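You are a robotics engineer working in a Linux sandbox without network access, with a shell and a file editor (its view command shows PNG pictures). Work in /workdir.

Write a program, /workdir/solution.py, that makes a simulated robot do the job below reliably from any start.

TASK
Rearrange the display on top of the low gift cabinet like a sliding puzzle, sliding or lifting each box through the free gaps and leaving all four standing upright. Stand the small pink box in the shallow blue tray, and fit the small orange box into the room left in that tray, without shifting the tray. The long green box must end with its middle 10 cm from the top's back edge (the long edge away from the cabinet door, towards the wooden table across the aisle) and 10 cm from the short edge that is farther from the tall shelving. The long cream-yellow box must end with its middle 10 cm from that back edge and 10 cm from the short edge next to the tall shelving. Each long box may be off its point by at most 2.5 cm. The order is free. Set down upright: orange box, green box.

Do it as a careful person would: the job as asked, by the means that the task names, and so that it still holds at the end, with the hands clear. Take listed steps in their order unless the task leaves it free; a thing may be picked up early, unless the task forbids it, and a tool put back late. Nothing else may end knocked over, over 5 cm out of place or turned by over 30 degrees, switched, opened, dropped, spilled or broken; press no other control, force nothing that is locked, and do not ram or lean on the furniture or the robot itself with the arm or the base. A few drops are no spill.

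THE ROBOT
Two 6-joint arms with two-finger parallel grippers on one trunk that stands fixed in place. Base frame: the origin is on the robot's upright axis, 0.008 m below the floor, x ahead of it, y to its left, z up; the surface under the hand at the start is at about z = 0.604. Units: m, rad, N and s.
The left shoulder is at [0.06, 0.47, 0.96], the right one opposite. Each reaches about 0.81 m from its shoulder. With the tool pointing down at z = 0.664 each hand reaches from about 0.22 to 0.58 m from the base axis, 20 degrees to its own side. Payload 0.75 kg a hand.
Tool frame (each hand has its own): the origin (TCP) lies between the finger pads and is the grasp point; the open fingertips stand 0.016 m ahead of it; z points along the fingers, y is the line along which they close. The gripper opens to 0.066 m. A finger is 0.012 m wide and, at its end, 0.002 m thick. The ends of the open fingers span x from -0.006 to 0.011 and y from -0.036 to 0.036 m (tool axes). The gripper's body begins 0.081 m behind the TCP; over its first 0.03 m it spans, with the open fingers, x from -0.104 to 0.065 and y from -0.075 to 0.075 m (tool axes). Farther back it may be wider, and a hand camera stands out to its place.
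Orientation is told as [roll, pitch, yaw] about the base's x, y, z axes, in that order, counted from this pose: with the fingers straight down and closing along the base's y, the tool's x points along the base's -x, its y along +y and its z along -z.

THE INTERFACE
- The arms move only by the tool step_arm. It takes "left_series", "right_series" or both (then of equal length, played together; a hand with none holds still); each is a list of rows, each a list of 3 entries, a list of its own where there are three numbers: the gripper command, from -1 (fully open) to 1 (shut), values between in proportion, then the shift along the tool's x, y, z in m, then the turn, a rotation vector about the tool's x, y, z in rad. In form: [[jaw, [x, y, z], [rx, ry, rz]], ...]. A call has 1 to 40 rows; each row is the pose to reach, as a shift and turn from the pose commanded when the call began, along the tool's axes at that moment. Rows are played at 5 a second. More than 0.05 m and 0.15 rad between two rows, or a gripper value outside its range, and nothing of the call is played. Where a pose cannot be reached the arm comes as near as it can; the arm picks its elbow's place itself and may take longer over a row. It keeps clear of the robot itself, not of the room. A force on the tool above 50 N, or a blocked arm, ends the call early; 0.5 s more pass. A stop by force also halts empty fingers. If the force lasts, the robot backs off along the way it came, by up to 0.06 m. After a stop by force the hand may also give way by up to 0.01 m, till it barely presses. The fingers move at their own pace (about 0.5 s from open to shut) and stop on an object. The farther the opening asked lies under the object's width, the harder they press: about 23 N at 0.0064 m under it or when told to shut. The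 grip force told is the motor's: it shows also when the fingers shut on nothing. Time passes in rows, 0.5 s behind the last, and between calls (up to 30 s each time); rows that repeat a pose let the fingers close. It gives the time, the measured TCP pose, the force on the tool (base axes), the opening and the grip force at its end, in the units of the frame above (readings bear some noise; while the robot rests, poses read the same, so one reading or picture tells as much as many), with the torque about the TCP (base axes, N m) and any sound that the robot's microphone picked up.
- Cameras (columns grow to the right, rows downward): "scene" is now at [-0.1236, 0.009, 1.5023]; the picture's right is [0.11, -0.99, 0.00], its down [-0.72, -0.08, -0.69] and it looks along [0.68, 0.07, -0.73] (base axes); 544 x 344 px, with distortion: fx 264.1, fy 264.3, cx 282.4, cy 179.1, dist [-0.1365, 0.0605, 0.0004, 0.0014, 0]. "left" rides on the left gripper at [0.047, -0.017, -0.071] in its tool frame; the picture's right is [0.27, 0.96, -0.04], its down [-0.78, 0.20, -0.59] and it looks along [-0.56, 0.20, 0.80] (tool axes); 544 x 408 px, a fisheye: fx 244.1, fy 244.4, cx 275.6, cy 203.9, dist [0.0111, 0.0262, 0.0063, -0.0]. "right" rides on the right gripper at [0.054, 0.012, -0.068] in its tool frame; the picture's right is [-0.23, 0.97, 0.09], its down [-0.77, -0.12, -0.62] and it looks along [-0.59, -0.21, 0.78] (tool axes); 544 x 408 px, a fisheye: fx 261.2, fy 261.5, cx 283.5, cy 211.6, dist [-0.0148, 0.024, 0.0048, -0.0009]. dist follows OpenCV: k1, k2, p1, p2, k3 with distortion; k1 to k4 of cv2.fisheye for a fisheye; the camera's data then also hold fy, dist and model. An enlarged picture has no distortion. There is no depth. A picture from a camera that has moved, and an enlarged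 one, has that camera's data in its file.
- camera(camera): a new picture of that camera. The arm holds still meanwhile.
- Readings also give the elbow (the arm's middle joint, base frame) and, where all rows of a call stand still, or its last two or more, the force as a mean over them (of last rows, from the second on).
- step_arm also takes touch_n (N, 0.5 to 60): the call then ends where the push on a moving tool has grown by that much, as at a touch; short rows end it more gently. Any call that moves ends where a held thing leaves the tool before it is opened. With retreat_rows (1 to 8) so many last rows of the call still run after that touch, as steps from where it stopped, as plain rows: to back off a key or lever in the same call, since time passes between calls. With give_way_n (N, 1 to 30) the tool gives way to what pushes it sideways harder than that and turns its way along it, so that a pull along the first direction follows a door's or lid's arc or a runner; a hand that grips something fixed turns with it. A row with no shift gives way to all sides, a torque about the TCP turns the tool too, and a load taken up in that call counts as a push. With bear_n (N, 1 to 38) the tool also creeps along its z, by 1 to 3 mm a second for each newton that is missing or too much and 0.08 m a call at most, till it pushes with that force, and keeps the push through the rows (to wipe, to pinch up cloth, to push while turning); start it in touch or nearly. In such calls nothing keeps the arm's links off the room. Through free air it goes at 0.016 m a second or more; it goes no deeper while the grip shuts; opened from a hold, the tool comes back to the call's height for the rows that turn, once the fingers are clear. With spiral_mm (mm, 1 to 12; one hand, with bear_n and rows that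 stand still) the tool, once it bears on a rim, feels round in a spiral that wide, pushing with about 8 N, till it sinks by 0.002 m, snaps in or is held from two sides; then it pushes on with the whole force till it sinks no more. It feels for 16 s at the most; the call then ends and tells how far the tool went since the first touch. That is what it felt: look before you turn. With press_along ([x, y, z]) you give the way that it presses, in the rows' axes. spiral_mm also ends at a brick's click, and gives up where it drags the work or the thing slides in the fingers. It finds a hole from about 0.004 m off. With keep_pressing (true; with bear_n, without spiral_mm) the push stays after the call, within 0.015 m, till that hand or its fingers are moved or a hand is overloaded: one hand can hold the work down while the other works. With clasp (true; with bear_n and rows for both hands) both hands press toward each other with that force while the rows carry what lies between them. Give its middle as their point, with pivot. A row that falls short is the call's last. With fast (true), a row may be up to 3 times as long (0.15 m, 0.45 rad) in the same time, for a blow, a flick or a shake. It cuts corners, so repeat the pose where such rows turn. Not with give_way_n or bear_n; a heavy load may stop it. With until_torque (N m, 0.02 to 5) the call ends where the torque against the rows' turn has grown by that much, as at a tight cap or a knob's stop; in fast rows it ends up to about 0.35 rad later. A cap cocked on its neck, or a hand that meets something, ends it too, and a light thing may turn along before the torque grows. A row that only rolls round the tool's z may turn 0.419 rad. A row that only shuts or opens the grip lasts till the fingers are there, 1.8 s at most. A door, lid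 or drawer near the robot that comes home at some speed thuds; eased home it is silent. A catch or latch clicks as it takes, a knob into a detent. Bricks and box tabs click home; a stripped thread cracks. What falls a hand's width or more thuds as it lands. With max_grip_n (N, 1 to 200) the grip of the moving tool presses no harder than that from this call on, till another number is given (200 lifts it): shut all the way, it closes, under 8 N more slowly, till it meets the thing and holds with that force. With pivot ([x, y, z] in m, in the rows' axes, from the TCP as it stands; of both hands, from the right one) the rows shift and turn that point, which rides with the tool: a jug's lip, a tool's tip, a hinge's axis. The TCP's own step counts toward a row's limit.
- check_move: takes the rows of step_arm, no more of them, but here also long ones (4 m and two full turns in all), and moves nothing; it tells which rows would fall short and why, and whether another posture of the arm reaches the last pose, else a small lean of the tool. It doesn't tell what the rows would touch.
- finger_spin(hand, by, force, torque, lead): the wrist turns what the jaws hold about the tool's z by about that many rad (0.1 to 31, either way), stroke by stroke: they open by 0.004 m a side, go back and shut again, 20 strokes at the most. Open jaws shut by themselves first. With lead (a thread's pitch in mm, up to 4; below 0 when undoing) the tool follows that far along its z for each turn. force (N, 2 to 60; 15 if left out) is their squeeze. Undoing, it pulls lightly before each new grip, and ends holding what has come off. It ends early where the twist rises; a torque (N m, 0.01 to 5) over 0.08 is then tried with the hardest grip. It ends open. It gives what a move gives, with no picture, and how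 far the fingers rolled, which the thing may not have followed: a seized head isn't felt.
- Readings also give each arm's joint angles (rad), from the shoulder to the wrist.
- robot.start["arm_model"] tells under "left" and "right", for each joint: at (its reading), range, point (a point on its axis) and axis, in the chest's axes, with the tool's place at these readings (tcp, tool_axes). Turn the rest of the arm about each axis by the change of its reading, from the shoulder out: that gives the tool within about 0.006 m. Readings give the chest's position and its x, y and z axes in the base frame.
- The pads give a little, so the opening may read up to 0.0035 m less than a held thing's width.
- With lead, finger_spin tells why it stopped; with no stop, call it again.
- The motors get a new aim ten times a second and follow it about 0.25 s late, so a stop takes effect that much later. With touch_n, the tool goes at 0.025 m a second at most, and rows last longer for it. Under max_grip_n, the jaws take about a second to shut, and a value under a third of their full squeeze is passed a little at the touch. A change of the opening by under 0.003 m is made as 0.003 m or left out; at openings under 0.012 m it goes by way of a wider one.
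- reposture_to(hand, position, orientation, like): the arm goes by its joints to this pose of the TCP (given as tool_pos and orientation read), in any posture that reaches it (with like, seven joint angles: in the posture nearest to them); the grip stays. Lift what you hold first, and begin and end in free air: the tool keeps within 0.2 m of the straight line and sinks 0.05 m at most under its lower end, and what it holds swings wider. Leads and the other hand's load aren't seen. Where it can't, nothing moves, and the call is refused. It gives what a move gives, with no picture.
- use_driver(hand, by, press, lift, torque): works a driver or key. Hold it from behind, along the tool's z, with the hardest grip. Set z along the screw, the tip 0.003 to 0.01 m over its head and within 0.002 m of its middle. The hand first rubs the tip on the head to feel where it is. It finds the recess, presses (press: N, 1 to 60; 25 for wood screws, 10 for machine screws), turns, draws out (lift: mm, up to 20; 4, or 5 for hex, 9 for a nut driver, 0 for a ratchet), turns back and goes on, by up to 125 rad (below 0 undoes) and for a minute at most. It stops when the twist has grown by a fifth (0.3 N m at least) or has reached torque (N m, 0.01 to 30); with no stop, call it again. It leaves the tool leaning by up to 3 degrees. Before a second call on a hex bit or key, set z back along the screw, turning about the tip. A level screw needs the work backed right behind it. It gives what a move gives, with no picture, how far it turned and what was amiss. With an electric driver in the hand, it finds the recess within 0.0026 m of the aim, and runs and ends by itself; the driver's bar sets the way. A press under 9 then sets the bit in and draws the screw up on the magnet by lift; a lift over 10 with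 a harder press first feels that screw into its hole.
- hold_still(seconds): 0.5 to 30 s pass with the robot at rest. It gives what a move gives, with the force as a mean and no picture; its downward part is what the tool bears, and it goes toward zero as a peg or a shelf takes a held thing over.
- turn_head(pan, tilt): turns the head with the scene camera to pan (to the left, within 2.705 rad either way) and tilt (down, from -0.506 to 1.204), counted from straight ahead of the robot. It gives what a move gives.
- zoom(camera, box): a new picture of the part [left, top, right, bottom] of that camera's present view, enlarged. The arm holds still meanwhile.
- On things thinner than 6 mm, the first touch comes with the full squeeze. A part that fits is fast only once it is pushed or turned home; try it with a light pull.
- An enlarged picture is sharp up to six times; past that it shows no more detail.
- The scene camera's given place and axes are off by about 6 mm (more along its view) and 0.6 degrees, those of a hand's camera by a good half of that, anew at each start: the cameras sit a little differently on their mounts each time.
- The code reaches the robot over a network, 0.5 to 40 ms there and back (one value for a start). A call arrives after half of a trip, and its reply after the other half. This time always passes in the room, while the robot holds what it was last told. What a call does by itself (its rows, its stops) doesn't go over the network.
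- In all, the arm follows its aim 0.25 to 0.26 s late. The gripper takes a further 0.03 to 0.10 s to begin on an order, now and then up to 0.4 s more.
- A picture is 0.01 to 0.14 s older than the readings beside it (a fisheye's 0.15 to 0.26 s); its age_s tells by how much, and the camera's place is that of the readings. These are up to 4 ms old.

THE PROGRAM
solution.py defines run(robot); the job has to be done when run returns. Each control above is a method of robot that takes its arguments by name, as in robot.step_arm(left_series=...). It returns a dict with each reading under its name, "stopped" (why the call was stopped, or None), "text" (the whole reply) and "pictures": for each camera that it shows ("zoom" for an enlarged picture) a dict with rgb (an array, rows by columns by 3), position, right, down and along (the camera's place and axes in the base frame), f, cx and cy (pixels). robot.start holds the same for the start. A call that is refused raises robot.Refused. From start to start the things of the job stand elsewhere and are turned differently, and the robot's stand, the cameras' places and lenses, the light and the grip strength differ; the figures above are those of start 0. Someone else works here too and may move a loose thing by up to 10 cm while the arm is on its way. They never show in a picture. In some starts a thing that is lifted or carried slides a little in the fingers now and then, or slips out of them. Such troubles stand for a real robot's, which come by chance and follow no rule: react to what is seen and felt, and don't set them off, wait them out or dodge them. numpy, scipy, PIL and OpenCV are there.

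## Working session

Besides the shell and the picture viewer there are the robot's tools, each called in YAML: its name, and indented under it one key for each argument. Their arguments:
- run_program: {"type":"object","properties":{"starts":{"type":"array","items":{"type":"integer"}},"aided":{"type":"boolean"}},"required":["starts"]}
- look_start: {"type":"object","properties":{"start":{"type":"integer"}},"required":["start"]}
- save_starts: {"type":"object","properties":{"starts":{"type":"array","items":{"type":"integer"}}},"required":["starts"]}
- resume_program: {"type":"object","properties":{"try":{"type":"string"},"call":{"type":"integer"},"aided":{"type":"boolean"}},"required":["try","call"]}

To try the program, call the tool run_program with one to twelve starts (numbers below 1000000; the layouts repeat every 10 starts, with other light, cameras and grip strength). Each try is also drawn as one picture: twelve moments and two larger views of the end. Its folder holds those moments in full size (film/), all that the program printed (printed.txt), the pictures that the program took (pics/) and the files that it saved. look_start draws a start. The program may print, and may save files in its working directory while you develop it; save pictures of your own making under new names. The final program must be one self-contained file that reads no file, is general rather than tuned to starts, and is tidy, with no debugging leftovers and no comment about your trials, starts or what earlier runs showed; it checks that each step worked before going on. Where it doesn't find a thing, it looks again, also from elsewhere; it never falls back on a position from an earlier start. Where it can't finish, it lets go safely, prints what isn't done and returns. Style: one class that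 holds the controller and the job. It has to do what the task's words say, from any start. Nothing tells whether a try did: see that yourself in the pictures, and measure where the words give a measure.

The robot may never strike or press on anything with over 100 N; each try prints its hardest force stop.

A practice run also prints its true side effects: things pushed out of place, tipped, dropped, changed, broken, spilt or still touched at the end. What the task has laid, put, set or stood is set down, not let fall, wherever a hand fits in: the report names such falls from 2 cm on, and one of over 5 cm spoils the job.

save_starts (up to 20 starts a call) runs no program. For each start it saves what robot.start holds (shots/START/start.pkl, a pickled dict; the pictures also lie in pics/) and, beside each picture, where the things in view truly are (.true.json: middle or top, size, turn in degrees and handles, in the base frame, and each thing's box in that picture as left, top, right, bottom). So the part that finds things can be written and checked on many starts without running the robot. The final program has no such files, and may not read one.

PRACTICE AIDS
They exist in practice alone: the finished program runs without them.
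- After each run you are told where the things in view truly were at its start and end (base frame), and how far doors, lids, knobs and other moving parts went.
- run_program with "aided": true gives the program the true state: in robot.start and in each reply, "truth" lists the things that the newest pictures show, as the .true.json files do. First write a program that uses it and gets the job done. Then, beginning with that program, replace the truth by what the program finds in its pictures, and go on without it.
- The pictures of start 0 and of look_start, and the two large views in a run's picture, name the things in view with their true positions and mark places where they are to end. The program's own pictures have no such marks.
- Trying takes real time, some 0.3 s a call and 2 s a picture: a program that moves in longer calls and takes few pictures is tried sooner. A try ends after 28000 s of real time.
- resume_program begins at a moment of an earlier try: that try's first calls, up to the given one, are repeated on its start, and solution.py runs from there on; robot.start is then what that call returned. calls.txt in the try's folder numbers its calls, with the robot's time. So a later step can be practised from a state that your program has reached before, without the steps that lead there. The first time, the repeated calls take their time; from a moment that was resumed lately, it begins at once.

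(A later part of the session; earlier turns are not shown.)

View /workdir/pics/a.png

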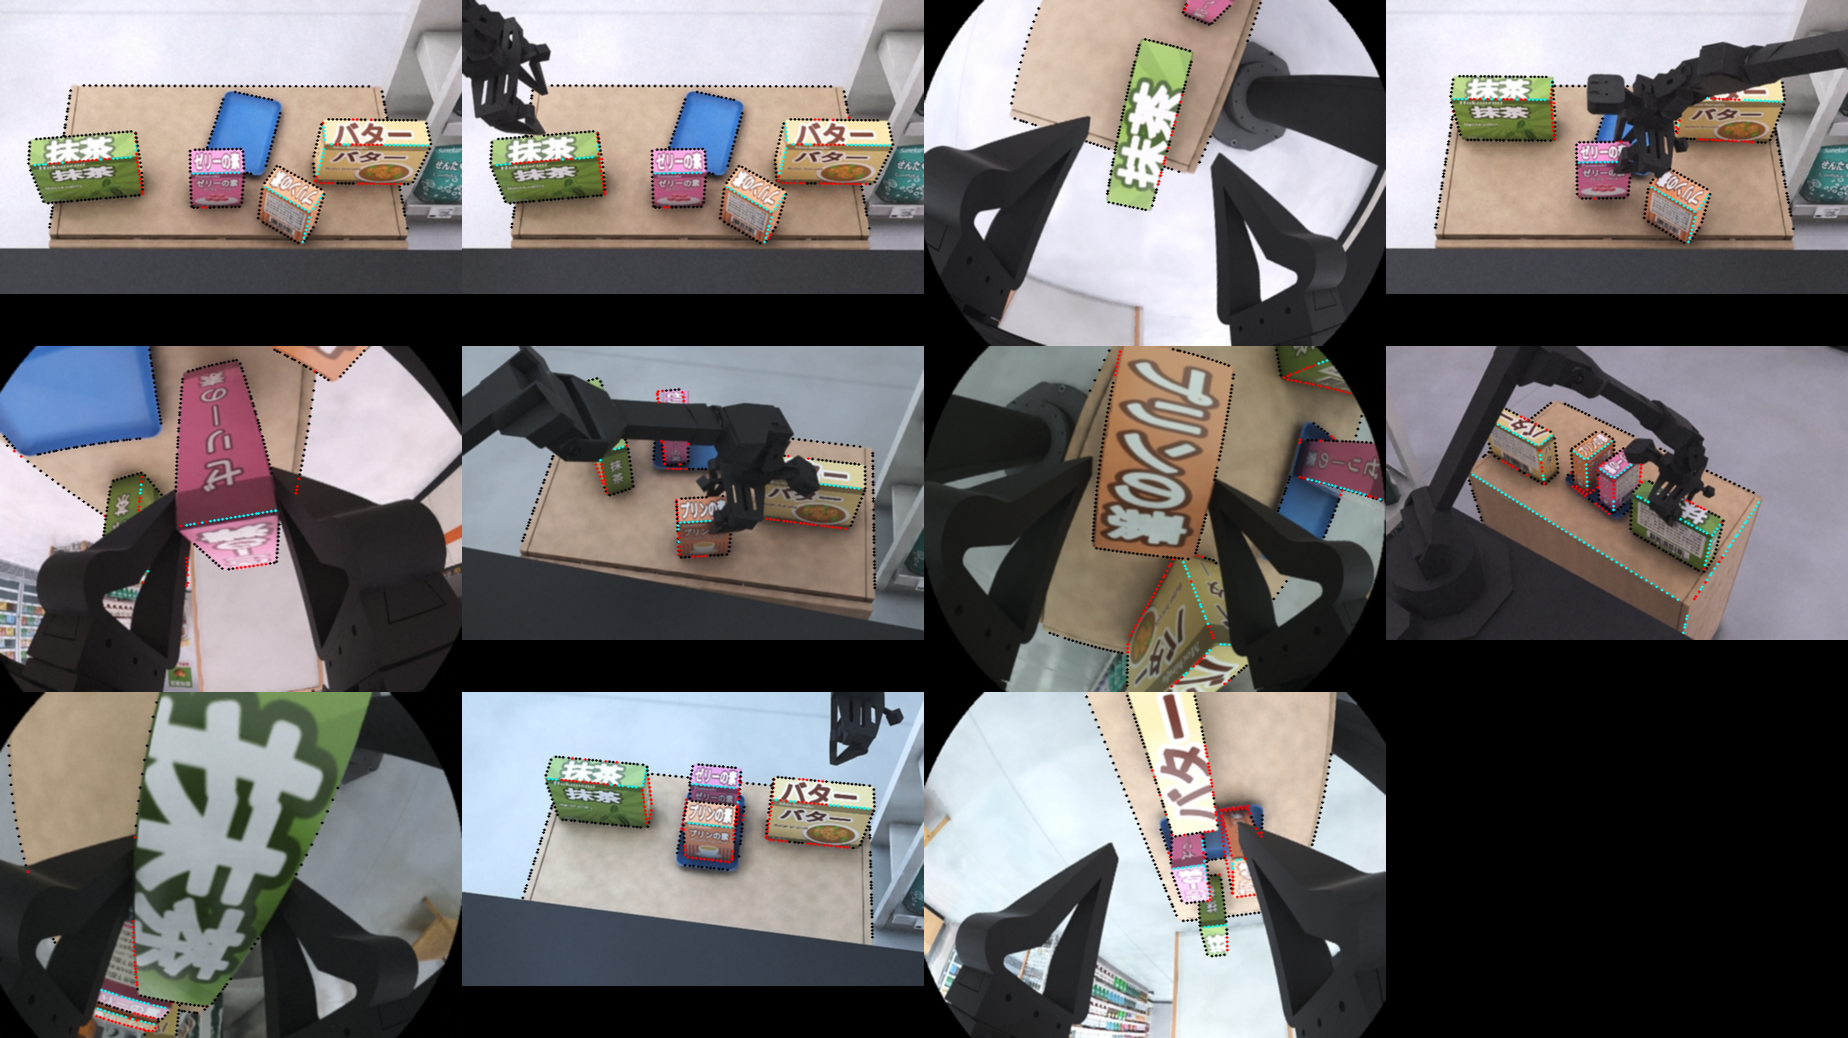

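```bash
cd /workdir && wc -l src/* && cat src/a_head.py src/b_vision.py src/c_arm.py
```

```text
  100 src/a_head.py
  122 src/b_vision.py
   48 src/c_arm.py
   86 src/d_model.py
  220 src/e_fit.py
  201 src/f_plan.py
  285 src/g_job.py
   72 src/z_dev.py
 1134 total
"""Rearranges the four boxes on the gift cabinet.

A wire model of the cabinet, the tray and the boxes is fitted to the pictures of the head and hand
cameras. The same fit tells where a hand truly is, so each grasp and each setting down is steered by
sight. The boxes travel low, through the free gaps.
"""
import itertools
from types import SimpleNamespace

import cv2
import numpy as np
from scipy import ndimage
from scipy.spatial.transform import Rotation

HANDS = ("left", "right")
SMALL, LONG = ("pink", "orange"), ("green", "cream")
BOXES = SMALL + LONG
THINGS = ("tray",) + BOXES
BODIES = ("cabinet",) + THINGS
EDGE_DISTANCE, TOLERANCE = 0.1, 0.025

# Nominal length, width and height. The room's scale and each thing's own are measured.
SIZES = {"cabinet": (0.6, 0.32, 0.61), "tray": (0.17, 0.11, 0.014),
         "pink": (0.085, 0.045, 0.11), "orange": (0.085, 0.045, 0.11),
         "green": (0.17, 0.05, 0.12), "cream": (0.17, 0.05, 0.12)}
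# Hue range in degrees and least saturation, in the plane of log(R/G) and log(G/B).
COLOURS = {"tray": (198, 245, 0.3), "pink": (305, 356, 0.2), "orange": (15, 52, 0.24),
           "green": (96, 150, 0.2), "cream": (62, 94, 0.15)}
FLOOR = 0.008
DOWN = np.diag([-1.0, 1.0, -1.0, 1.0])


# ---------------------------------------------------------------- geometry

def frame(x=0.0, y=0.0, z=0.0, yaw=0.0):
    """Upright frames; the arguments may be arrays."""
    x, y, z, yaw = np.broadcast_arrays(x, y, z, yaw)
    out = np.zeros(x.shape + (4, 4))
    out[..., 0, 0] = out[..., 1, 1] = np.cos(yaw)
    out[..., 1, 0], out[..., 0, 1] = np.sin(yaw), -np.sin(yaw)
    out[..., 0, 3], out[..., 1, 3], out[..., 2, 3] = x, y, z
    out[..., 2, 2] = out[..., 3, 3] = 1
    return out


def pitch(angle):
    """Frames turned about y."""
    order = [1, 2, 0, 3]
    return frame(yaw=angle)[..., order, :][..., order]


def motion(shift=(0, 0, 0), turn=(0, 0, 0)):
    out = np.eye(4)
    out[:3, :3] = cv2.Rodrigues(np.array(turn, float))[0]
    out[:3, 3] = shift
    return out


def inverse(pose):
    return np.linalg.inv(pose)


def rotvec(matrix):
    return Rotation.from_matrix(matrix[..., :3, :3]).as_rotvec()


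def carry(pose, points):
    return points @ np.swapaxes(pose[..., :3, :3], -1, -2) + pose[..., None, :3, 3]


def heading(pose):
    return np.arctan2(pose[1, 0], pose[0, 0])


def tilt(pose):
    return np.arccos(np.clip(pose[2, 2], -1, 1))


def apart(first, second):
    """The distance and the angle between poses."""
    cosine = (np.sum((first * second)[..., :3, :3], (-1, -2)) - 1) / 2
    return np.linalg.norm((first - second)[..., :3, 3], axis=-1), np.arccos(np.clip(cosine, -1, 1))


def lattice(*axes):
    return np.array(list(itertools.product(*axes)), float)


def wrap(angle, period=2 * np.pi):
    return (angle + period / 2) % period - period / 2


def ramp(value, low, high):
    return np.clip((value - low) / (high - low), 0, 1)
def easing(count):
    """Shares of a way after each of so many steps, with a gentle start and stop."""
    steps = np.minimum(np.minimum(np.arange(1, count + 1), np.arange(count, 0, -1)), 2)
    return np.cumsum(steps) / steps.sum()




# ---------------------------------------------------------------- pictures

def camera_pose(picture):
    return np.vstack([np.column_stack([picture[k] for k in ("right", "down", "along", "position")]), (0, 0, 0, 1)])


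def project(view, points):
    """Pixels of points that are given in the camera's frame."""
    if view.fisheye is None:
        flat = points[..., :2] / np.maximum(points[..., 2:], 1e-3)
    else:
        radius = np.linalg.norm(points[..., :2], axis=-1, keepdims=True) + 1e-9
        angle = np.arctan2(radius, points[..., 2:])
        flat = points[..., :2] / radius * angle * np.polyval(view.fisheye, np.minimum(angle, 1.5) ** 2)
    return flat * view.focus + view.centre


def rays(view, pixels):
    flat = (np.asarray(pixels, float) - view.centre) / view.focus
    if view.fisheye is None:
        return np.concatenate([flat, np.ones_like(flat[..., :1])], -1)
    radius = np.linalg.norm(flat, axis=-1, keepdims=True) + 1e-9
    table = np.linspace(0, 1.5, 100)
    angle = np.interp(radius, table * np.polyval(view.fisheye, table ** 2), table)
    return np.concatenate([flat / radius * np.sin(angle), np.cos(angle)], -1)


def disc(radius):
    return cv2.getStructuringElement(cv2.MORPH_ELLIPSE, (2 * radius + 1,) * 2)


def commonest(chroma, guess, spread):
    """The densest colour near a guess, or the guess if there is none."""
    near = chroma[np.linalg.norm(chroma - guess, axis=1) < spread]
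    if len(near) < 300:
        return np.array(guess, np.float32)
    bins = [np.linspace(g - spread, g + spread, 31) for g in guess]
    density = ndimage.gaussian_filter(np.histogram2d(*near.T, bins)[0], 1.5)
    peak = np.unravel_index(density.argmax(), density.shape)
    return np.array([b[i] + spread / 30 for b, i in zip(bins, peak)], np.float32)


def plain_colours(rgb):
    """Chroma of every pixel, and that of the bright and even ones alone."""
    logs, light = np.log(rgb + 8), rgb.mean(2)
    chroma = -np.diff(logs, axis=2)
    rough = cv2.morphologyEx(logs[..., 1], cv2.MORPH_GRADIENT, disc(2))
    return chroma, (rough < 0.1) & (light > 0.55 * np.percentile(light, 90))


def find_palette(pictures):
    """How one camera shows the grey floor and the cabinet's wood."""
    colours, lights = [], []
    for picture in pictures:
        rgb = cv2.GaussianBlur(np.asarray(picture["rgb"], np.float32), (0, 0), 1.0)
        chroma, plain = plain_colours(rgb)
        colours.append(chroma[plain])
        lights.append(rgb.mean(2)[plain])
    grey = commonest(colours[0], (0.0, -0.03), 0.2)
    colours, lights = np.vstack(colours), np.concatenate(lights)
    cooler = commonest(colours, grey - (0.16, 0.18), 0.11)
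    if np.mean(np.linalg.norm(colours - cooler, axis=1) < 0.03) > 0.08:
        grey = cooler
    wood = commonest(colours, grey + (0.16, 0.18), 0.11)
    wooden = np.linalg.norm(colours - wood, axis=1) < 0.04
    level = np.percentile(lights[wooden] if wooden.sum() > 300 else lights, 75)
    return SimpleNamespace(grey=grey, wood=wood - grey, level=level)


def make_view(camera, picture, palette):
    """A picture with its lens, and for each body a map of the pixels that have its colour."""
    view = SimpleNamespace(camera=camera, pose=camera_pose(picture), fisheye=None,
                           focus=np.array([picture["f"], picture.get("fy", picture["f"])]),
                           centre=np.array([picture["cx"], picture["cy"]]))
    if picture.get("model") == "fisheye":
        view.fisheye = np.r_[np.array(picture["dist"])[::-1], 1.0]
    view.rgb = cv2.GaussianBlur(np.asarray(picture["rgb"], np.float32), (0, 0), 0.8)
    chroma, view.plain = plain_colours(view.rgb)
    chroma, wood, light = chroma - palette.grey, palette.wood, view.rgb.mean(2) / palette.level
    strength = np.linalg.norm(chroma, axis=2)
    # Shade deepens the wood's colour, and bright light pales the orange box's.
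    warmth = chroma @ wood / (wood @ wood)
    excess = warmth - np.interp(light, (0.5, 0.8, 1.0), (2.0, 1.7, 1.45))
    redness = chroma @ np.array([wood[1], -wood[0]]) / np.linalg.norm(wood)
    leeway = np.interp(light, (0.6, 1.0), (0.1, 0.05))
    wooden = (ramp(redness - leeway, 0.015, -0.015) * ramp(redness, -0.065, -0.035)
              * ramp(warmth, 0.35, 0.65) * ramp(excess, 0.15, -0.15))
    dark = ((light < 0.47) & (strength < 0.16) & (wooden < 0.5)) | (light < 0.2)
    view.robot = cv2.morphologyEx(dark.astype(np.uint8), cv2.MORPH_OPEN, disc(2)).astype(np.float32)
    tint = chroma - 0.15 * wood
    hue = np.degrees(np.arctan2(tint[..., 1], tint[..., 0])) % 360
    maps = {name: ramp(hue, low - 3, low + 3) * ramp(hue, high + 3, high - 3) * (1 - wooden)
            * ramp(strength, 0.75 * least, 1.25 * least) for name, (low, high, least) in COLOURS.items()}
    maps["cabinet"] = wooden
    maps["room"] = np.clip(1 - sum(maps.values()), 0, 1)
    view.maps = {name: (m * (1 - view.robot)).astype(np.float32) for name, m in maps.items()}
    return view


def fingertip_shift(view, mount, gap):
    """How far the fingertips lie from where the camera's given mount puts them, if they show clearly."""
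    labels = cv2.connectedComponents(view.robot.astype(np.uint8))[1]
    dark, parts, sights = np.argwhere(labels)[:, ::-1], labels[labels > 0], []
    tips = lattice([0.008], [-gap / 2 - 0.0005, gap / 2 + 0.0005], [0.016])
    for side, tip in zip((-1, 1), tips):
        marks = tip + np.array([(0, 0, 0), (0.002, -0.001 * side, 0.001), (0, 0.008 * side, -0.03)])
        here, ahead, root = project(view, carry(inverse(mount), marks))
        near = np.linalg.norm(dark - here, axis=1) < 50
        finger = dark[near & (parts == parts[np.linalg.norm(dark - root, axis=1).argmin()])] if near.any() else []
        if len(finger) < 50:
            return None
        end = finger[np.argsort(finger @ (ahead - here))[-3:]].mean(0)
        if np.linalg.norm(end - here) > 45:
            return None
        sights.append(mount[:3, :3] @ rays(view, end))
    lengths = np.linalg.lstsq(np.transpose(sights) * (-1, 1), tips[1] - tips[0], rcond=None)[0]
    shifts = mount[:3, 3] + lengths[:, None] * sights - tips
    return shifts.mean(0) if np.linalg.norm(shifts[1] - shifts[0]) < 0.0015 else None




# ---------------------------------------------------------------- the arms
# Joints here: the arm's bearing, the upper arm's lean, the elbow's bend, then roll, bend and roll of the wrist.

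# How far each joint's command has to lead it through its friction, going backward and forward; a first guess.
LEADS = ((-0.0035, -0.027, -0.007, -0.01, -0.004, -0.003), (0.002, 0.009, 0.006, 0.01, 0.004, 0.003))


def read_tool(reading, hand):
    turn = Rotation.from_euler("xyz", reading[hand + "_orientation"]).as_rotvec()
    return motion(reading[hand + "_tool_pos"], turn) @ DOWN


def make_arm(start, hand):
    model, tool = start["arm_model"][hand], read_tool(start, hand)
    point, at, span = (np.array(model[key], float) for key in ("point", "at", "range"))
    upper = point[3] - point[1]
    crook = np.arctan2(upper @ np.cross(model["axis"][1], (0, 0, 1)), upper[2]) - at[1]
    low, high = span[[0, 1, 3, 4, 5, 6]].T + (0, crook, -crook, 0, 0, 0)
    return SimpleNamespace(
        hand=hand, shoulder=point[1] + start["chest position"], upper=np.linalg.norm(upper),
        fore=np.linalg.norm(point[5] - point[3]), tool=np.linalg.norm(model["tcp"] - point[5]),
        limits=(np.maximum(low + 0.03, (-np.pi, -np.pi, 0.3, -2.0, 0.2, -np.pi)), high - 0.03),
        rest=np.array([at[0], -0.15, 1.7, 0, 1.45, 0]), mount=inverse(tool) @ camera_pose(start["pictures"][hand]),
        command=tool, jaw=-1.0, leads=np.array(LEADS), tip_shifts=[])


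def tool_pose(arm, joints):
    a, b, c, d, e, f = np.moveaxis(joints, -1, 0)
    return (frame(*arm.shoulder, a) @ pitch(b) @ frame(z=arm.upper) @ pitch(c) @ frame(z=arm.fore, yaw=d)
            @ pitch(e) @ frame(z=arm.tool, yaw=f))


def joint_angles(arm, pose):
    """Joints for tool poses, elbow up. Out of reach, the elbow comes out straight."""
    wrist = pose[..., :3, 3] - arm.tool * pose[..., :3, 2] - arm.shoulder
    bearing = np.arctan2(wrist[..., 1], wrist[..., 0])
    cosine = (np.sum(wrist ** 2, -1) - arm.upper ** 2 - arm.fore ** 2) / (2 * arm.upper * arm.fore)
    bend = np.arccos(np.clip(cosine, -1, 1))
    lean = (np.arctan2(np.hypot(wrist[..., 0], wrist[..., 1]), wrist[..., 2])
            - np.arctan2(arm.fore * np.sin(bend), arm.upper + arm.fore * np.cos(bend)))
    rest = pitch(-lean - bend) @ frame(yaw=-bearing) @ pose
    return np.stack([bearing, lean, bend, np.arctan2(rest[..., 1, 2], rest[..., 0, 2]),
                     np.arccos(np.clip(rest[..., 2, 2], -1, 1)),
                     np.arctan2(rest[..., 2, 1], -rest[..., 2, 0])], -1)
```

```bash
cd /workdir && cat src/d_model.py src/e_fit.py
```

```text
# ---------------------------------------------------------------- the model of the scene
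# A belief is a mean and a covariance over the entries below, which are given with their first spreads.
# A body's entries are x, y, lift over the cabinet's top, yaw and two tilts; a held box's count from its grip.
# A solid is the 4 x 4 matrix that takes the unit cube about the origin to a body.

SPREADS = {"scale": [0.04], "floor": [0.007], "head": [0.006] * 3 + [0.009] * 3,
           **{name: [0.03, 0.03, 0, 0.2, 0, 0] for name in BODIES},
           **{name + " size": [0.012 * (name in THINGS)] * 3 for name in BODIES},
           **{hand + " joints": [0.018, 0.01, 0.013, 0.052, 0.025, 0.03] for hand in HANDS},
           **{hand + " mount": [0.004] * 3 + [0.006] * 3 for hand in HANDS},
           **{hand + " slack": [0.001] * 3 + [0.005] * 3 for hand in HANDS}}
SLOTS = {key: slice(end - len(spread), end)
         for (key, spread), end in zip(SPREADS.items(), itertools.accumulate(map(len, SPREADS.values())))}


def first_belief():
    spread = np.concatenate(list(SPREADS.values()))
    return SimpleNamespace(mean=np.zeros(len(spread)), cov=np.diag(spread ** 2), found=[], held=None)


def entry(belief, key):
    return belief.mean[SLOTS[key]]


def doubt(belief, key):
    return np.sqrt(np.abs(np.diag(belief.cov)[SLOTS[key]]))


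def loosen(belief, key, spread):
    belief.cov[SLOTS[key], SLOTS[key]] += np.diag(np.square(spread))


def assume(belief, key, value, spread=None):
    """Replaces all that was known of one entry."""
    belief.mean[SLOTS[key]] = value
    belief.cov[SLOTS[key]] = belief.cov[:, SLOTS[key]] = 0
    loosen(belief, key, SPREADS[key] if spread is None else spread)


def scale(belief):
    return 1 + entry(belief, "scale")[0]


def is_held(belief, name):
    return belief.held is not None and belief.held.name == name


def size(belief, name):
    nominal = scale(belief) * np.array(SIZES[name])
    if is_held(belief, name):
        # A carton gives in the grip.
        nominal[1] = belief.held.gap
    return nominal * (1 + entry(belief, name + " size"))


def top_height(belief):
    return FLOOR + entry(belief, "floor")[0] + size(belief, "cabinet")[2]


def sighted_tool(belief, arm, joints):
    """The tool's pose at these joint readings, as its camera tells it."""
    offset = entry(belief, arm.hand + " mount") + entry(belief, arm.hand + " slack")
    return tool_pose(arm, joints + entry(belief, arm.hand + " joints")) @ motion(offset[:3], offset[3:])


def foot(belief, name):
    """The frame in the middle of a thing's underside, or of the cabinet's top."""
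    x, y, lift, yaw, *tilts = entry(belief, name)
    held = belief.held
    if is_held(belief, name):
        return sighted_tool(belief, held.arm, held.joints) @ motion((x, y, lift), (*tilts, yaw)) @ held.grip
    return frame(x, y, top_height(belief) + lift, yaw) @ motion(turn=(*tilts, 0))


def solid(belief, name, pose=None):
    shape = np.diag([*size(belief, name), 1])
    shape[2, 3] = shape[2, 2] / (-2 if name == "cabinet" else 2)
    return (foot(belief, name) if pose is None else pose) @ shape


def true_camera(belief, view):
    if view.camera in HANDS:
        return sighted_tool(belief, view.arm, view.joints) @ view.arm.mount
    return view.pose @ motion(*entry(belief, "head").reshape(2, 3))


# ---------------------------------------------------------------- fitting the model to pictures

def cube_edges(count=48):
    """Points along the unit cube's edges, with the edge's direction and its two faces' normals."""
    rows, axes = [], np.eye(3)
    for axis, a, b in itertools.product(range(3), (-1, 1), (-1, 1)):
        first, second = a * axes[(axis + 1) % 3], b * axes[(axis + 2) % 3]
        rows += [((first + second) / 2 + t * axes[axis], axes[axis], first, second)
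                 for t in np.linspace(-0.46, 0.46, count)]
    return np.array(rows).transpose(1, 0, 2)


EDGES = cube_edges()
FILLING = lattice(np.linspace(-0.47, 0.47, 7), np.linspace(-0.45, 0.45, 4), (-0.45, 0.1, 0.48))


def cast(solids, eye, directions):
    """For each solid, how many lengths of each direction lie between the eye and it."""
    depths = []
    for name, solid in solids.items():
        back = inverse(solid)
        start, step = carry(back, eye[None]), directions @ back[:3, :3].T + 1e-12
        near = (-0.5 * np.sign(step) - start) / step
        enter, leave = near.max(-1), (near + 1 / np.abs(step)).min(-1)
        hit = (enter < leave) & (enter > 0)
        if name == "tray":
            opening = (np.abs(start + step * enter[..., None])[..., :2] < 0.47).all(-1)
            enter = np.where(opening, leave - 1e-4, enter)
        depths.append(np.where(hit, enter, np.inf))
    return np.array(depths)


def first_hit(solids, eye, directions):
    depths = cast(solids, eye, directions)
    return np.where(np.isinf(depths.min(0)), "room", np.array(list(solids))[depths.argmin(0)])


def outline(view, camera, solids, name):
    """Sample points on the edges of one body that the view should show."""
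    points, along, first, second = EDGES
    local = inverse(camera) @ solids[name]
    eye = inverse(local)[:3, 3]
    faces = (first @ eye > 0.5).astype(int) + (second @ eye > 0.5)
    inner = 0.99 * points
    if name == "tray":
        # Its walls flare, so its outline is the rim, less the round corners.
        faces = 1 * ((points[:, 2] > 0.49) & (np.abs(np.sum(points * along, 1)) < 0.38))
        inner = points * (0.99, 0.99, 1)
    if name == "cabinet":
        # At the front, its outline is that of the door, which stands out a little under the top.
        front = points[:, 1] < -0.49
        faces = faces * (points[:, 2] > 0) * ~(front & ((faces == 2) | (points[:, 2] < 0.49)))
        points = points - np.outer(front, (0, 0.055, 0.019))
    spots = carry(local, points)
    pixels = project(view, spots)
    tangent = project(view, carry(local, points + 1e-3 * along)) - pixels
    speed = np.linalg.norm(tangent, axis=1) + 1e-9
    normal = tangent[:, ::-1] * (1, -1) / speed[:, None]
    normal *= np.sign(np.sum(normal * (pixels - project(view, carry(local, inner))), 1))[:, None]
    spaced = np.diff(np.cumsum(np.minimum(4 * speed, 1)) // 1, prepend=0) > 0
    keep = (faces > 0) & spaced & (spots[:, 2] > 0.3 * np.linalg.norm(spots, axis=1))
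    keep &= ((pixels > 3) & (pixels < np.array(view.rgb.shape[1::-1]) - 4)).all(1)
    index = np.flatnonzero(keep)
    others = {k: s for k, s in solids.items() if k != name}
    if others:
        depth = cast(others, camera[:3, 3], spots[index] @ camera[:3, :3].T)
        if name != "cabinet" and "cabinet" in others:
            depth[list(others).index("cabinet")] = np.inf
        index = index[(1 - depth.min(0)) * np.linalg.norm(spots[index], axis=1) < 0.002 * (name != "cabinet")]
    beyond = rays(view, pixels[index] + 3 * normal[index]) @ camera[:3, :3].T
    return SimpleNamespace(view=view, name=name, points=points[index], pixels=pixels[index],
                           normal=normal[index], crease=faces[index] == 2,
                           behind=first_hit(solids, camera[:3, 3], beyond))


def profile(edge, blur):
    """How much the picture looks like the body's edge at each offset along the samples' normals."""
    view, step = edge.view, max(0.5, blur / 3)
    window = int(round(max(blur, 4) / step))
    reach = 10 + window
    grid = edge.pixels[:, None] + edge.normal[:, None] * step * np.arange(0.5 - reach, reach)[:, None]

    def sample(image):
        return cv2.remap(image, grid.astype(np.float32), None, cv2.INTER_LINEAR)

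    def sides(values):
        sums = np.pad(np.cumsum(values, 1), ((0, 0), (1, 0))) / window
        middle = sums[:, window:-window]
        return middle - sums[:, :-2 * window], sums[:, 2 * window:] - middle

    inside, spill = sides(sample(view.maps[edge.name]))
    outside = np.zeros_like(inside)
    for name in set(edge.behind) & set(view.maps):
        chosen = edge.behind == name
        outside[chosen] = sides(sample(view.maps[name]))[1][chosen]
    hidden = sum(sides(sample(view.robot)))
    score = np.clip(inside - spill, 0, 1) * (0.15 + 0.85 * outside) * ramp(hidden, 0.4, 0.1)
    if blur < 3:
        change = np.linalg.norm(np.diff(sample(view.rgb), axis=1), axis=2)[:, window - 1:1 - window] / step
        peak = (change / (ndimage.maximum_filter1d(change, 5, axis=1) + 1e-6)) ** 4
        crease = 0.5 * inside * spill * ramp(change, 3, 15)
        score = np.where(edge.crease[:, None], crease, 1.5 * score * change / (change + 8)) * peak
    else:
        score = np.where(edge.crease[:, None], 0, score ** 2)
    edge.offsets, edge.score, edge.open = step * np.arange(-10, 11), score, hidden[:, 10] < 0.1


def match(edge, moved, blur):
    """For each sample, the offset of the nearest likely edge and the trust in it."""
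    weight = edge.score * np.exp(-0.5 * ((edge.offsets - moved[:, None]) / blur) ** 2)
    total = weight.sum(1) + 1e-9
    return weight @ edge.offsets / total, total / (total + 0.3)


def fit(prior, views, blurs, names):
    """An iterated Kalman step that lays the bodies' edges on the views' edges; gives the belief and the edges."""
    def in_cameras(guess):
        backs = inverse(np.array([true_camera(guess, view) for view in views]))
        return backs[:, None] @ np.array([solid(guess, name) for name in names])

    belief, probe = SimpleNamespace(**vars(prior)), SimpleNamespace(**vars(prior))
    variances, axes = np.linalg.eigh(prior.cov)
    root = (axes * np.sqrt(np.abs(variances)))[:, variances > 1e-12]
    drift, hessian, edges = np.zeros(root.shape[1]), np.eye(root.shape[1]), []
    for blur in blurs:
        solids, here, nudges = {name: solid(belief, name) for name in belief.found}, in_cameras(belief), []
        for column in root.T:
            probe.mean = belief.mean + 1e-3 * column
            nudges.append(1e3 * (in_cameras(probe) - here))
        nudges, edges, slopes = np.array(nudges), [], []
        for (v, view), (n, name) in itertools.product(enumerate(views), enumerate(names)):
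            edge = outline(view, true_camera(belief, view), solids, name)
            if len(edge.points):
                profile(edge, blur)
                beside = project(view, carry(here[v, n], edge.points)[:, None] + 1e-5 * np.eye(3))
                gradient = 1e5 * np.einsum("sij,sj->si", beside - edge.pixels[:, None], edge.normal)
                slopes.append(np.einsum("si,psi->sp", gradient, carry(nudges[:, v, n], edge.points)))
                edges.append(edge)
        if not edges:
            break
        slope, change = np.vstack(slopes), np.zeros(len(drift))
        for _ in range(8):
            for edge, part in zip(edges, slopes):
                edge.offset, edge.trust = match(edge, part @ change, blur)
            weighted = slope.T * np.concatenate([e.trust for e in edges]) / (4 + blur ** 2)
            hessian = weighted @ slope + np.eye(len(drift))
            change = np.linalg.solve(hessian, weighted @ np.concatenate([e.offset for e in edges]) - drift)
        drift = drift + change
        belief.mean = prior.mean + root @ drift
    belief.mean, belief.cov = belief.mean.copy(), root @ inverse(hessian) @ root.T
    return belief, edges


def support(edges, name=None, camera=None):
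    """How many outline samples are in plain sight, and the share of them that lies on an edge."""
    trust = [e.trust[e.open & ~e.crease] for e in edges
             if name in (None, e.name) and camera in (None, e.view.camera)]
    trust = np.concatenate(trust + [np.zeros(0)])
    return len(trust), float(np.sum(trust > 0.5) / max(len(trust), 1))


def search(belief, views, name, places):
    """Seeks an upright body at these places; gives a belief with its best pose, and that pose's support."""
    yaws = np.radians(np.arange(0, 360 if name == "cabinet" else 180, 12))
    solids = solid(belief, name, frame(*places.T, top_height(belief), yaws[:, None]))
    score = 0
    for view in views:
        own = cv2.morphologyEx(sum(view.maps[n] for n in THINGS if name in (n, "cabinet")), cv2.MORPH_CLOSE, disc(9))
        own = np.maximum(own, ndimage.binary_fill_holes(own > 0.5) * view.maps["room"])
        if name == "cabinet":
            gain = 0.4 * own + (1 - own) * (view.maps["cabinet"] - view.maps["room"])
        else:
            gain = own - (1 - own) * (view.maps["cabinet"] + view.maps["room"])
        gain = np.pad(cv2.blur(gain, (5, 5)), 1)
        pixels = project(view, carry(inverse(true_camera(belief, view)) @ solids, FILLING))
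        pixels = np.clip(pixels + 1.5, 0, np.array(gain.shape[::-1]) - 1).astype(int)
        score = score + gain[pixels[..., 1], pixels[..., 0]].mean(-1)
    results = []
    for turn in np.argsort(-score.max(1))[:len(yaws) // 2]:
        guess = SimpleNamespace(mean=belief.mean.copy(), cov=0 * belief.cov, held=belief.held,
                                found=[n for n in BODIES if n in (name, *belief.found)])
        assume(guess, name, (*places[score[turn].argmax()], 0, yaws[turn], 0, 0))
        loosen(guess, "scale", doubt(belief, "scale") * (name not in BOXES))
        guess, edges = fit(guess, views, (12, 7, 4, 2, 2), [name])
        results.append((guess, *support(edges)))
    guess, count, share = max(results, key=lambda result: result[1] * (result[2] - 0.4))
    guess.cov = belief.cov.copy()
    assume(guess, name, entry(guess, name))
    return guess, count, share


def places_on_top(belief):
    return carry(solid(belief, "cabinet"), lattice(np.linspace(-0.5, 0.5, 55), np.linspace(-0.6, 0.6, 36), [0]))[:, :2]


def track(belief, views):
    """Updates a belief from new views, seeking anew what isn't where it was; also gives the edges and what moved."""
    prior, moved = SimpleNamespace(**{**vars(belief), "mean": belief.mean.copy(), "cov": belief.cov.copy()}), []
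    held = belief.held and belief.held.name
    loosen(prior, "head", [0.0002] * 6)
    for hand in HANDS:
        assume(prior, hand + " slack", 0)
        loosen(prior, hand + " joints", [0.001] * 6)
    for name in THINGS:
        loosen(prior, name, (0.003, 0.0003, 0.005, 0.003, 0.003, 0.06) if name == held else (0.001, 0.001, 0, 0.015, 0, 0))
    belief, edges = fit(prior, views, (20, 12, 7, 4, 2, 1), prior.found)
    for name in THINGS:
        count, share = support(edges, name)
        if share < 0.75 and name != held:
            guess, new_count, new_share = search(belief, views, name, places_on_top(belief))
            x, y, _, yaw = spot_of(guess, name) - spot_of(belief, name)
            if (new_share > 0.5 and new_count * (new_share - 0.4) > count * (share - 0.4) + 5
                    and np.hypot(x, y) + 0.05 * abs(wrap(yaw, np.pi)) > 0.006):
                assume(prior, name, entry(guess, name))
                moved.append(name)
    if moved:
        belief, edges = fit(prior, views, (20, 12, 7, 4, 2, 1), prior.found)
    return belief, edges, moved
```

```bash
cd /workdir && cat src/f_plan.py
```

```text
# ---------------------------------------------------------------- planning
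# A spot is x, y, z and yaw of an upright box's foot; a grasp is the tool's pose in the foot's frame.

CARRY, HOVER = 0.03, 0.13
IMPOSSIBLE = 10.0
# The robot's own deck in the base frame, and the room that the shelving takes in the cabinet's frame.
DECK = frame(-0.1, 0, 0.8) @ np.diag([0.58, 1.22, 0.08, 1])
SHELVING = frame(0.7, 0.37, 0.3) @ np.diag([0.6, 0.42, 1.4, 1])
RING = EDGES[0][EDGES[0][:, 2] < -0.49][::4]


def tip_frame(belief, arm):
    """The true tool frame, seen from the one that the hand's camera tells."""
    return motion(np.median(arm.tip_shifts, 0) if arm.tip_shifts else -entry(belief, arm.hand + " mount")[:3])


def held_grasp(belief):
    held = belief.held
    return inverse(foot(belief, held.name)) @ sighted_tool(belief, held.arm, held.joints) @ tip_frame(belief, held.arm)


def joints_for(belief, arm, poses):
    """The joint readings at which the tool truly has these poses."""
    offset = entry(belief, arm.hand + " mount") + entry(belief, arm.hand + " slack")
    back = inverse(motion(offset[:3], offset[3:]) @ tip_frame(belief, arm))
    return joint_angles(arm, poses @ back) - entry(belief, arm.hand + " joints")


def gripper_points(gap):
    """Points on the gripper in the tool's frame: its body, and its fingers at this opening."""
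    body = np.vstack([lattice((-0.02, 0.02), (-0.075, -0.04, 0.04, 0.075), [-0.069]),
                      lattice([0.065], (-0.03, 0, 0.03), [-0.06]),
                      lattice((-0.115, -0.08), (-0.025, 0.025), (-0.085, -0.13)),
                      lattice((-0.045, 0.045), (-0.045, 0.045), (-0.14, -0.24))])
    return body, np.vstack([lattice((-half, half), (-gap / 2 - thick, gap / 2 + thick), [z]) for half, thick, z in
                            ((0.008, 0.003, 0.017), (0.015, 0.014, -0.01), (0.028, 0.026, -0.04))])


def clearance(points, solids):
    """The least distance of each set of points from the solids."""
    least = np.full(points.shape[:-2], np.inf)
    for shape in solids:
        x, y, z = (np.abs(carry(inverse(shape), points.reshape(-1, 3))).T - 0.5) * np.linalg.norm(
            shape[:3, :3], axis=0)[:, None]
        least = np.minimum(least, np.maximum(np.maximum(x, y), z).reshape(points.shape[:-1]).min(-1))
    return least


def pinch(margin, ample):
    """A cost that is nothing with an ample margin and becomes impossible as the margin runs out."""
    lack = np.maximum(1 - margin / ample, 0)
    return lack ** 2 / np.maximum(1 - lack, 0.05)


def spot_of(belief, name):
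    pose = foot(belief, name)
    return np.array([*pose[:3, 3], heading(pose)])


def shelving(belief, turned=0.0):
    return foot(belief, "cabinet") @ frame(yaw=turned) @ np.diag([scale(belief)] * 3 + [1]) @ SHELVING


def box_strain(belief, name, spots, in_tray=False):
    """The cost of the box being at these spots, from the things that are near it there."""
    others = [solid(belief, n) for n in belief.found if n not in (name, "cabinet") and not (in_tray and n == "tray")]
    return pinch(clearance(carry(solid(belief, name, frame(*np.moveaxis(spots, -1, 0))), RING), others), 0.02)


def arm_strain(belief, arm, name, poses):
    """The cost of these tool poses, from the joints' limits and from what is near the gripper."""
    joints = joints_for(belief, arm, poses)
    cost = pinch(np.minimum(joints - arm.limits[0], arm.limits[1] - joints).min(-1), 0.1)
    others = [solid(belief, n) for n in belief.found if n in BOXES and n != name] + [DECK, shelving(belief)]
    points = np.vstack(gripper_points(scale(belief) * SIZES[name][1] + 0.008))
    possible = cost < IMPOSSIBLE
    cost[possible] += pinch(clearance(carry(poses[possible], points), others), 0.02)
    return cost


def grasps_of(belief, name):
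    """Ways to take a box across its width from above, and what each costs."""
    turns, leans, depths, offsets = lattice((0, np.pi), np.radians(np.arange(-40, 41, 10)), (0.018, 0.008), (0, 0.02)).T
    grasps = frame(yaw=turns) @ frame(offsets * np.sign(leans), 0, size(belief, name)[2] - depths) @ pitch(leans) @ DOWN
    room = clearance(carry(grasps, gripper_points(0)[0]), [solid(belief, name, np.eye(4))])
    costs = 2 * leans ** 2 + 30 * (depths.max() - depths + offsets) + pinch(room, 0.025)
    return grasps[costs < 5], costs[costs < 5]


def target_point(belief, name):
    """Where a long box is to stand. The cabinet's x points at the shelving and its y at the back edge."""
    length, depth, _ = size(belief, "cabinet")
    side = 1 if name == "cream" else -1
    return foot(belief, "cabinet") @ frame(side * (length / 2 - EDGE_DISTANCE), depth / 2 - EDGE_DISTANCE)


def goals_of(belief, name):
    """The spots at which a box may end, and what each costs."""
    if name in LONG:
        base = target_point(belief, name)
        along, aside, yaws = lattice((0, -0.007, 0.007), [0], np.radians(np.arange(0, 360, 15))).T
        costs = 30 * np.abs(along) + 0.5 * np.abs(np.sin(yaws))
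    else:
        base = foot(belief, "tray") @ frame(z=0.2 * size(belief, "tray")[2])
        slots = np.vstack([lattice((-0.26, -0.23, -0.18, 0.18, 0.23, 0.26), [0], (-np.pi / 2, np.pi / 2)),
                           lattice((-0.17, 0.17), (-0.08, 0, 0.08), (0, np.pi))])
        (along, aside), yaws = slots.T[:2] * size(belief, "tray")[0], slots[:, 2]
        costs = 4 * np.abs(np.abs(slots[:, 0]) - 0.23) + 2 * np.abs(slots[:, 1])
    spots = np.column_stack([(base @ frame(along, aside))[:, :3, 3], heading(base) + yaws])
    inset = size(belief, "cabinet") / 2 - np.abs(carry(inverse(foot(belief, "cabinet")), spots[:, :3]))
    return spots, costs + pinch(inset.min(1), 0.025) + box_strain(belief, name, spots, name in SMALL)


def options(belief, arms, name, detour=False):
    """For each goal of a box, the best hand and grasp to bring it there, cheapest first.

    With detour, the goals are free spots on the top from which another grasp or hand can go on.
    """
    def strains(spots):
        poses = frame(*spots.T)[:, None] @ grasps
        return np.array([np.maximum(arm_strain(belief, arm, name, poses),
                                    arm_strain(belief, arm, name, frame(z=HOVER / 2) @ poses)) for arm in arms])

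    (grasps, grasp_costs), (goals, goal_costs) = grasps_of(belief, name), goals_of(belief, name)
    if detour:
        onward = (strains(goals) + goal_costs[:, None]).min(1, keepdims=True) + grasp_costs
        u, v, yaws = lattice(np.linspace(-0.36, 0.36, 9), np.linspace(-0.25, 0.25, 4), np.arange(8) * np.pi / 4).T
        goals = np.column_stack([(solid(belief, "cabinet") @ frame(u, v, 0.5))[:, :3, 3], yaws])
        goal_costs = 1 + 2 * (strains(goals) + onward).min((0, 2)) + box_strain(belief, name, goals)
    goals, goal_costs, start = goals[goal_costs < IMPOSSIBLE], goal_costs[goal_costs < IMPOSSIBLE], spot_of(belief, name)
    if belief.held:
        arms, grasps = [belief.held.arm], held_grasp(belief)[None]
        taking = 0
    else:
        trips = np.array([apart(arm.command, frame(z=HOVER) @ frame(*start) @ grasps) for arm in arms])
        taking = strains(start[None]) + grasp_costs + np.minimum(trips[:, :1] + 0.5 * trips[:, 1:], 0.15)
    costs = taking + strains(goals) + (goal_costs + 0.25 * np.abs(wrap(goals[:, 3] - start[3])))[:, None]
    moves = []
    for goal, table in zip(goals, costs.swapaxes(0, 1)):
        a, g = np.unravel_index(table.argmin(), table.shape)
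        if table[a, g] < IMPOSSIBLE:
            moves.append(SimpleNamespace(name=name, arm=arms[a], grasp=grasps[g], goal=goal, cost=table[a, g]))
    return sorted(moves, key=lambda move: move.cost)


def route(belief, move, bends=(0.06, 0.03, 0.015, 0.008)):
    """A low way through the gaps to the move's goal, as spots, and what it costs."""
    start = spot_of(belief, move.name)
    end = np.array([*move.goal[:3], start[3] + wrap(move.goal[3] - start[3])])
    start[2] = end[2] = top_height(belief) + CARRY
    best, chance = np.linspace(start, end, 4), np.random.default_rng(0)
    for spread in (0, *bends):
        count = 100 if spread else 1
        ways = np.tile(best, (count, 1, 1))
        ways[1:, 1:3] += chance.normal(size=(count - 1, 2, 4)) * spread * (1, 1, 0, 12)
        spots = np.linspace(ways[:, :-1], ways[:, 1:], 10)
        strain = (box_strain(belief, move.name, spots, in_tray=True)
                  + arm_strain(belief, move.arm, move.name, frame(*np.moveaxis(spots, -1, 0)) @ move.grasp))
        lengths = np.linalg.norm(np.diff(ways, axis=1) * (1, 1, 1, 0.06), axis=2)
        extra = strain.max((0, 2)) - max(strain[0, 0, 0], strain[-1, 0, -1])
        costs = extra + np.sum(lengths * (1 + 10 * strain.mean(0)), 1)
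        best = ways[costs.argmin()]
        if count == 1 and extra[0] < 0.05:
            return best[[0, -1]], costs[0]
    return best, costs.min()


def choose_move(belief, arms, pending):
    """The next move: one that is easy itself and leaves the other boxes' moves easy. None if there is none."""
    best = None
    for detour in (False, True):
        moves = []
        for name in [belief.held.name] if belief.held else pending:
            for move in options(belief, arms, name, detour)[:8 if name in SMALL else 2]:
                after = SimpleNamespace(mean=belief.mean.copy(), found=belief.found, held=None)
                entry(after, name)[:] = (*move.goal[:2], 0, move.goal[3], 0, 0)
                move.cost += 0.3 * BOXES.index(name) + sum(
                    min((later.cost + min(route(after, later, ())[1], 2) for later in options(after, arms, other)[:3]),
                        default=IMPOSSIBLE) for other in pending if other != name)
                moves.append(move)
        for move in sorted(moves, key=lambda move: move.cost):
            if best is None or move.cost + 0.2 < best.cost:
                move.route, cost = route(belief, move)
                move.cost += cost
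                if cost < IMPOSSIBLE and (best is None or move.cost < best.cost):
                    best = move
        if best:
            break
    return best


def in_place(belief, name):
    if name not in belief.found or is_held(belief, name) or tilt(foot(belief, name)) > 0.1:
        return False
    if name in LONG:
        return apart(foot(belief, name), target_point(belief, name))[0] < 0.6 * TOLERANCE
    if "tray" not in belief.found:
        return False
    return np.abs(carry(inverse(solid(belief, "tray")) @ solid(belief, name), RING)[:, :2]).max() < 0.47
```

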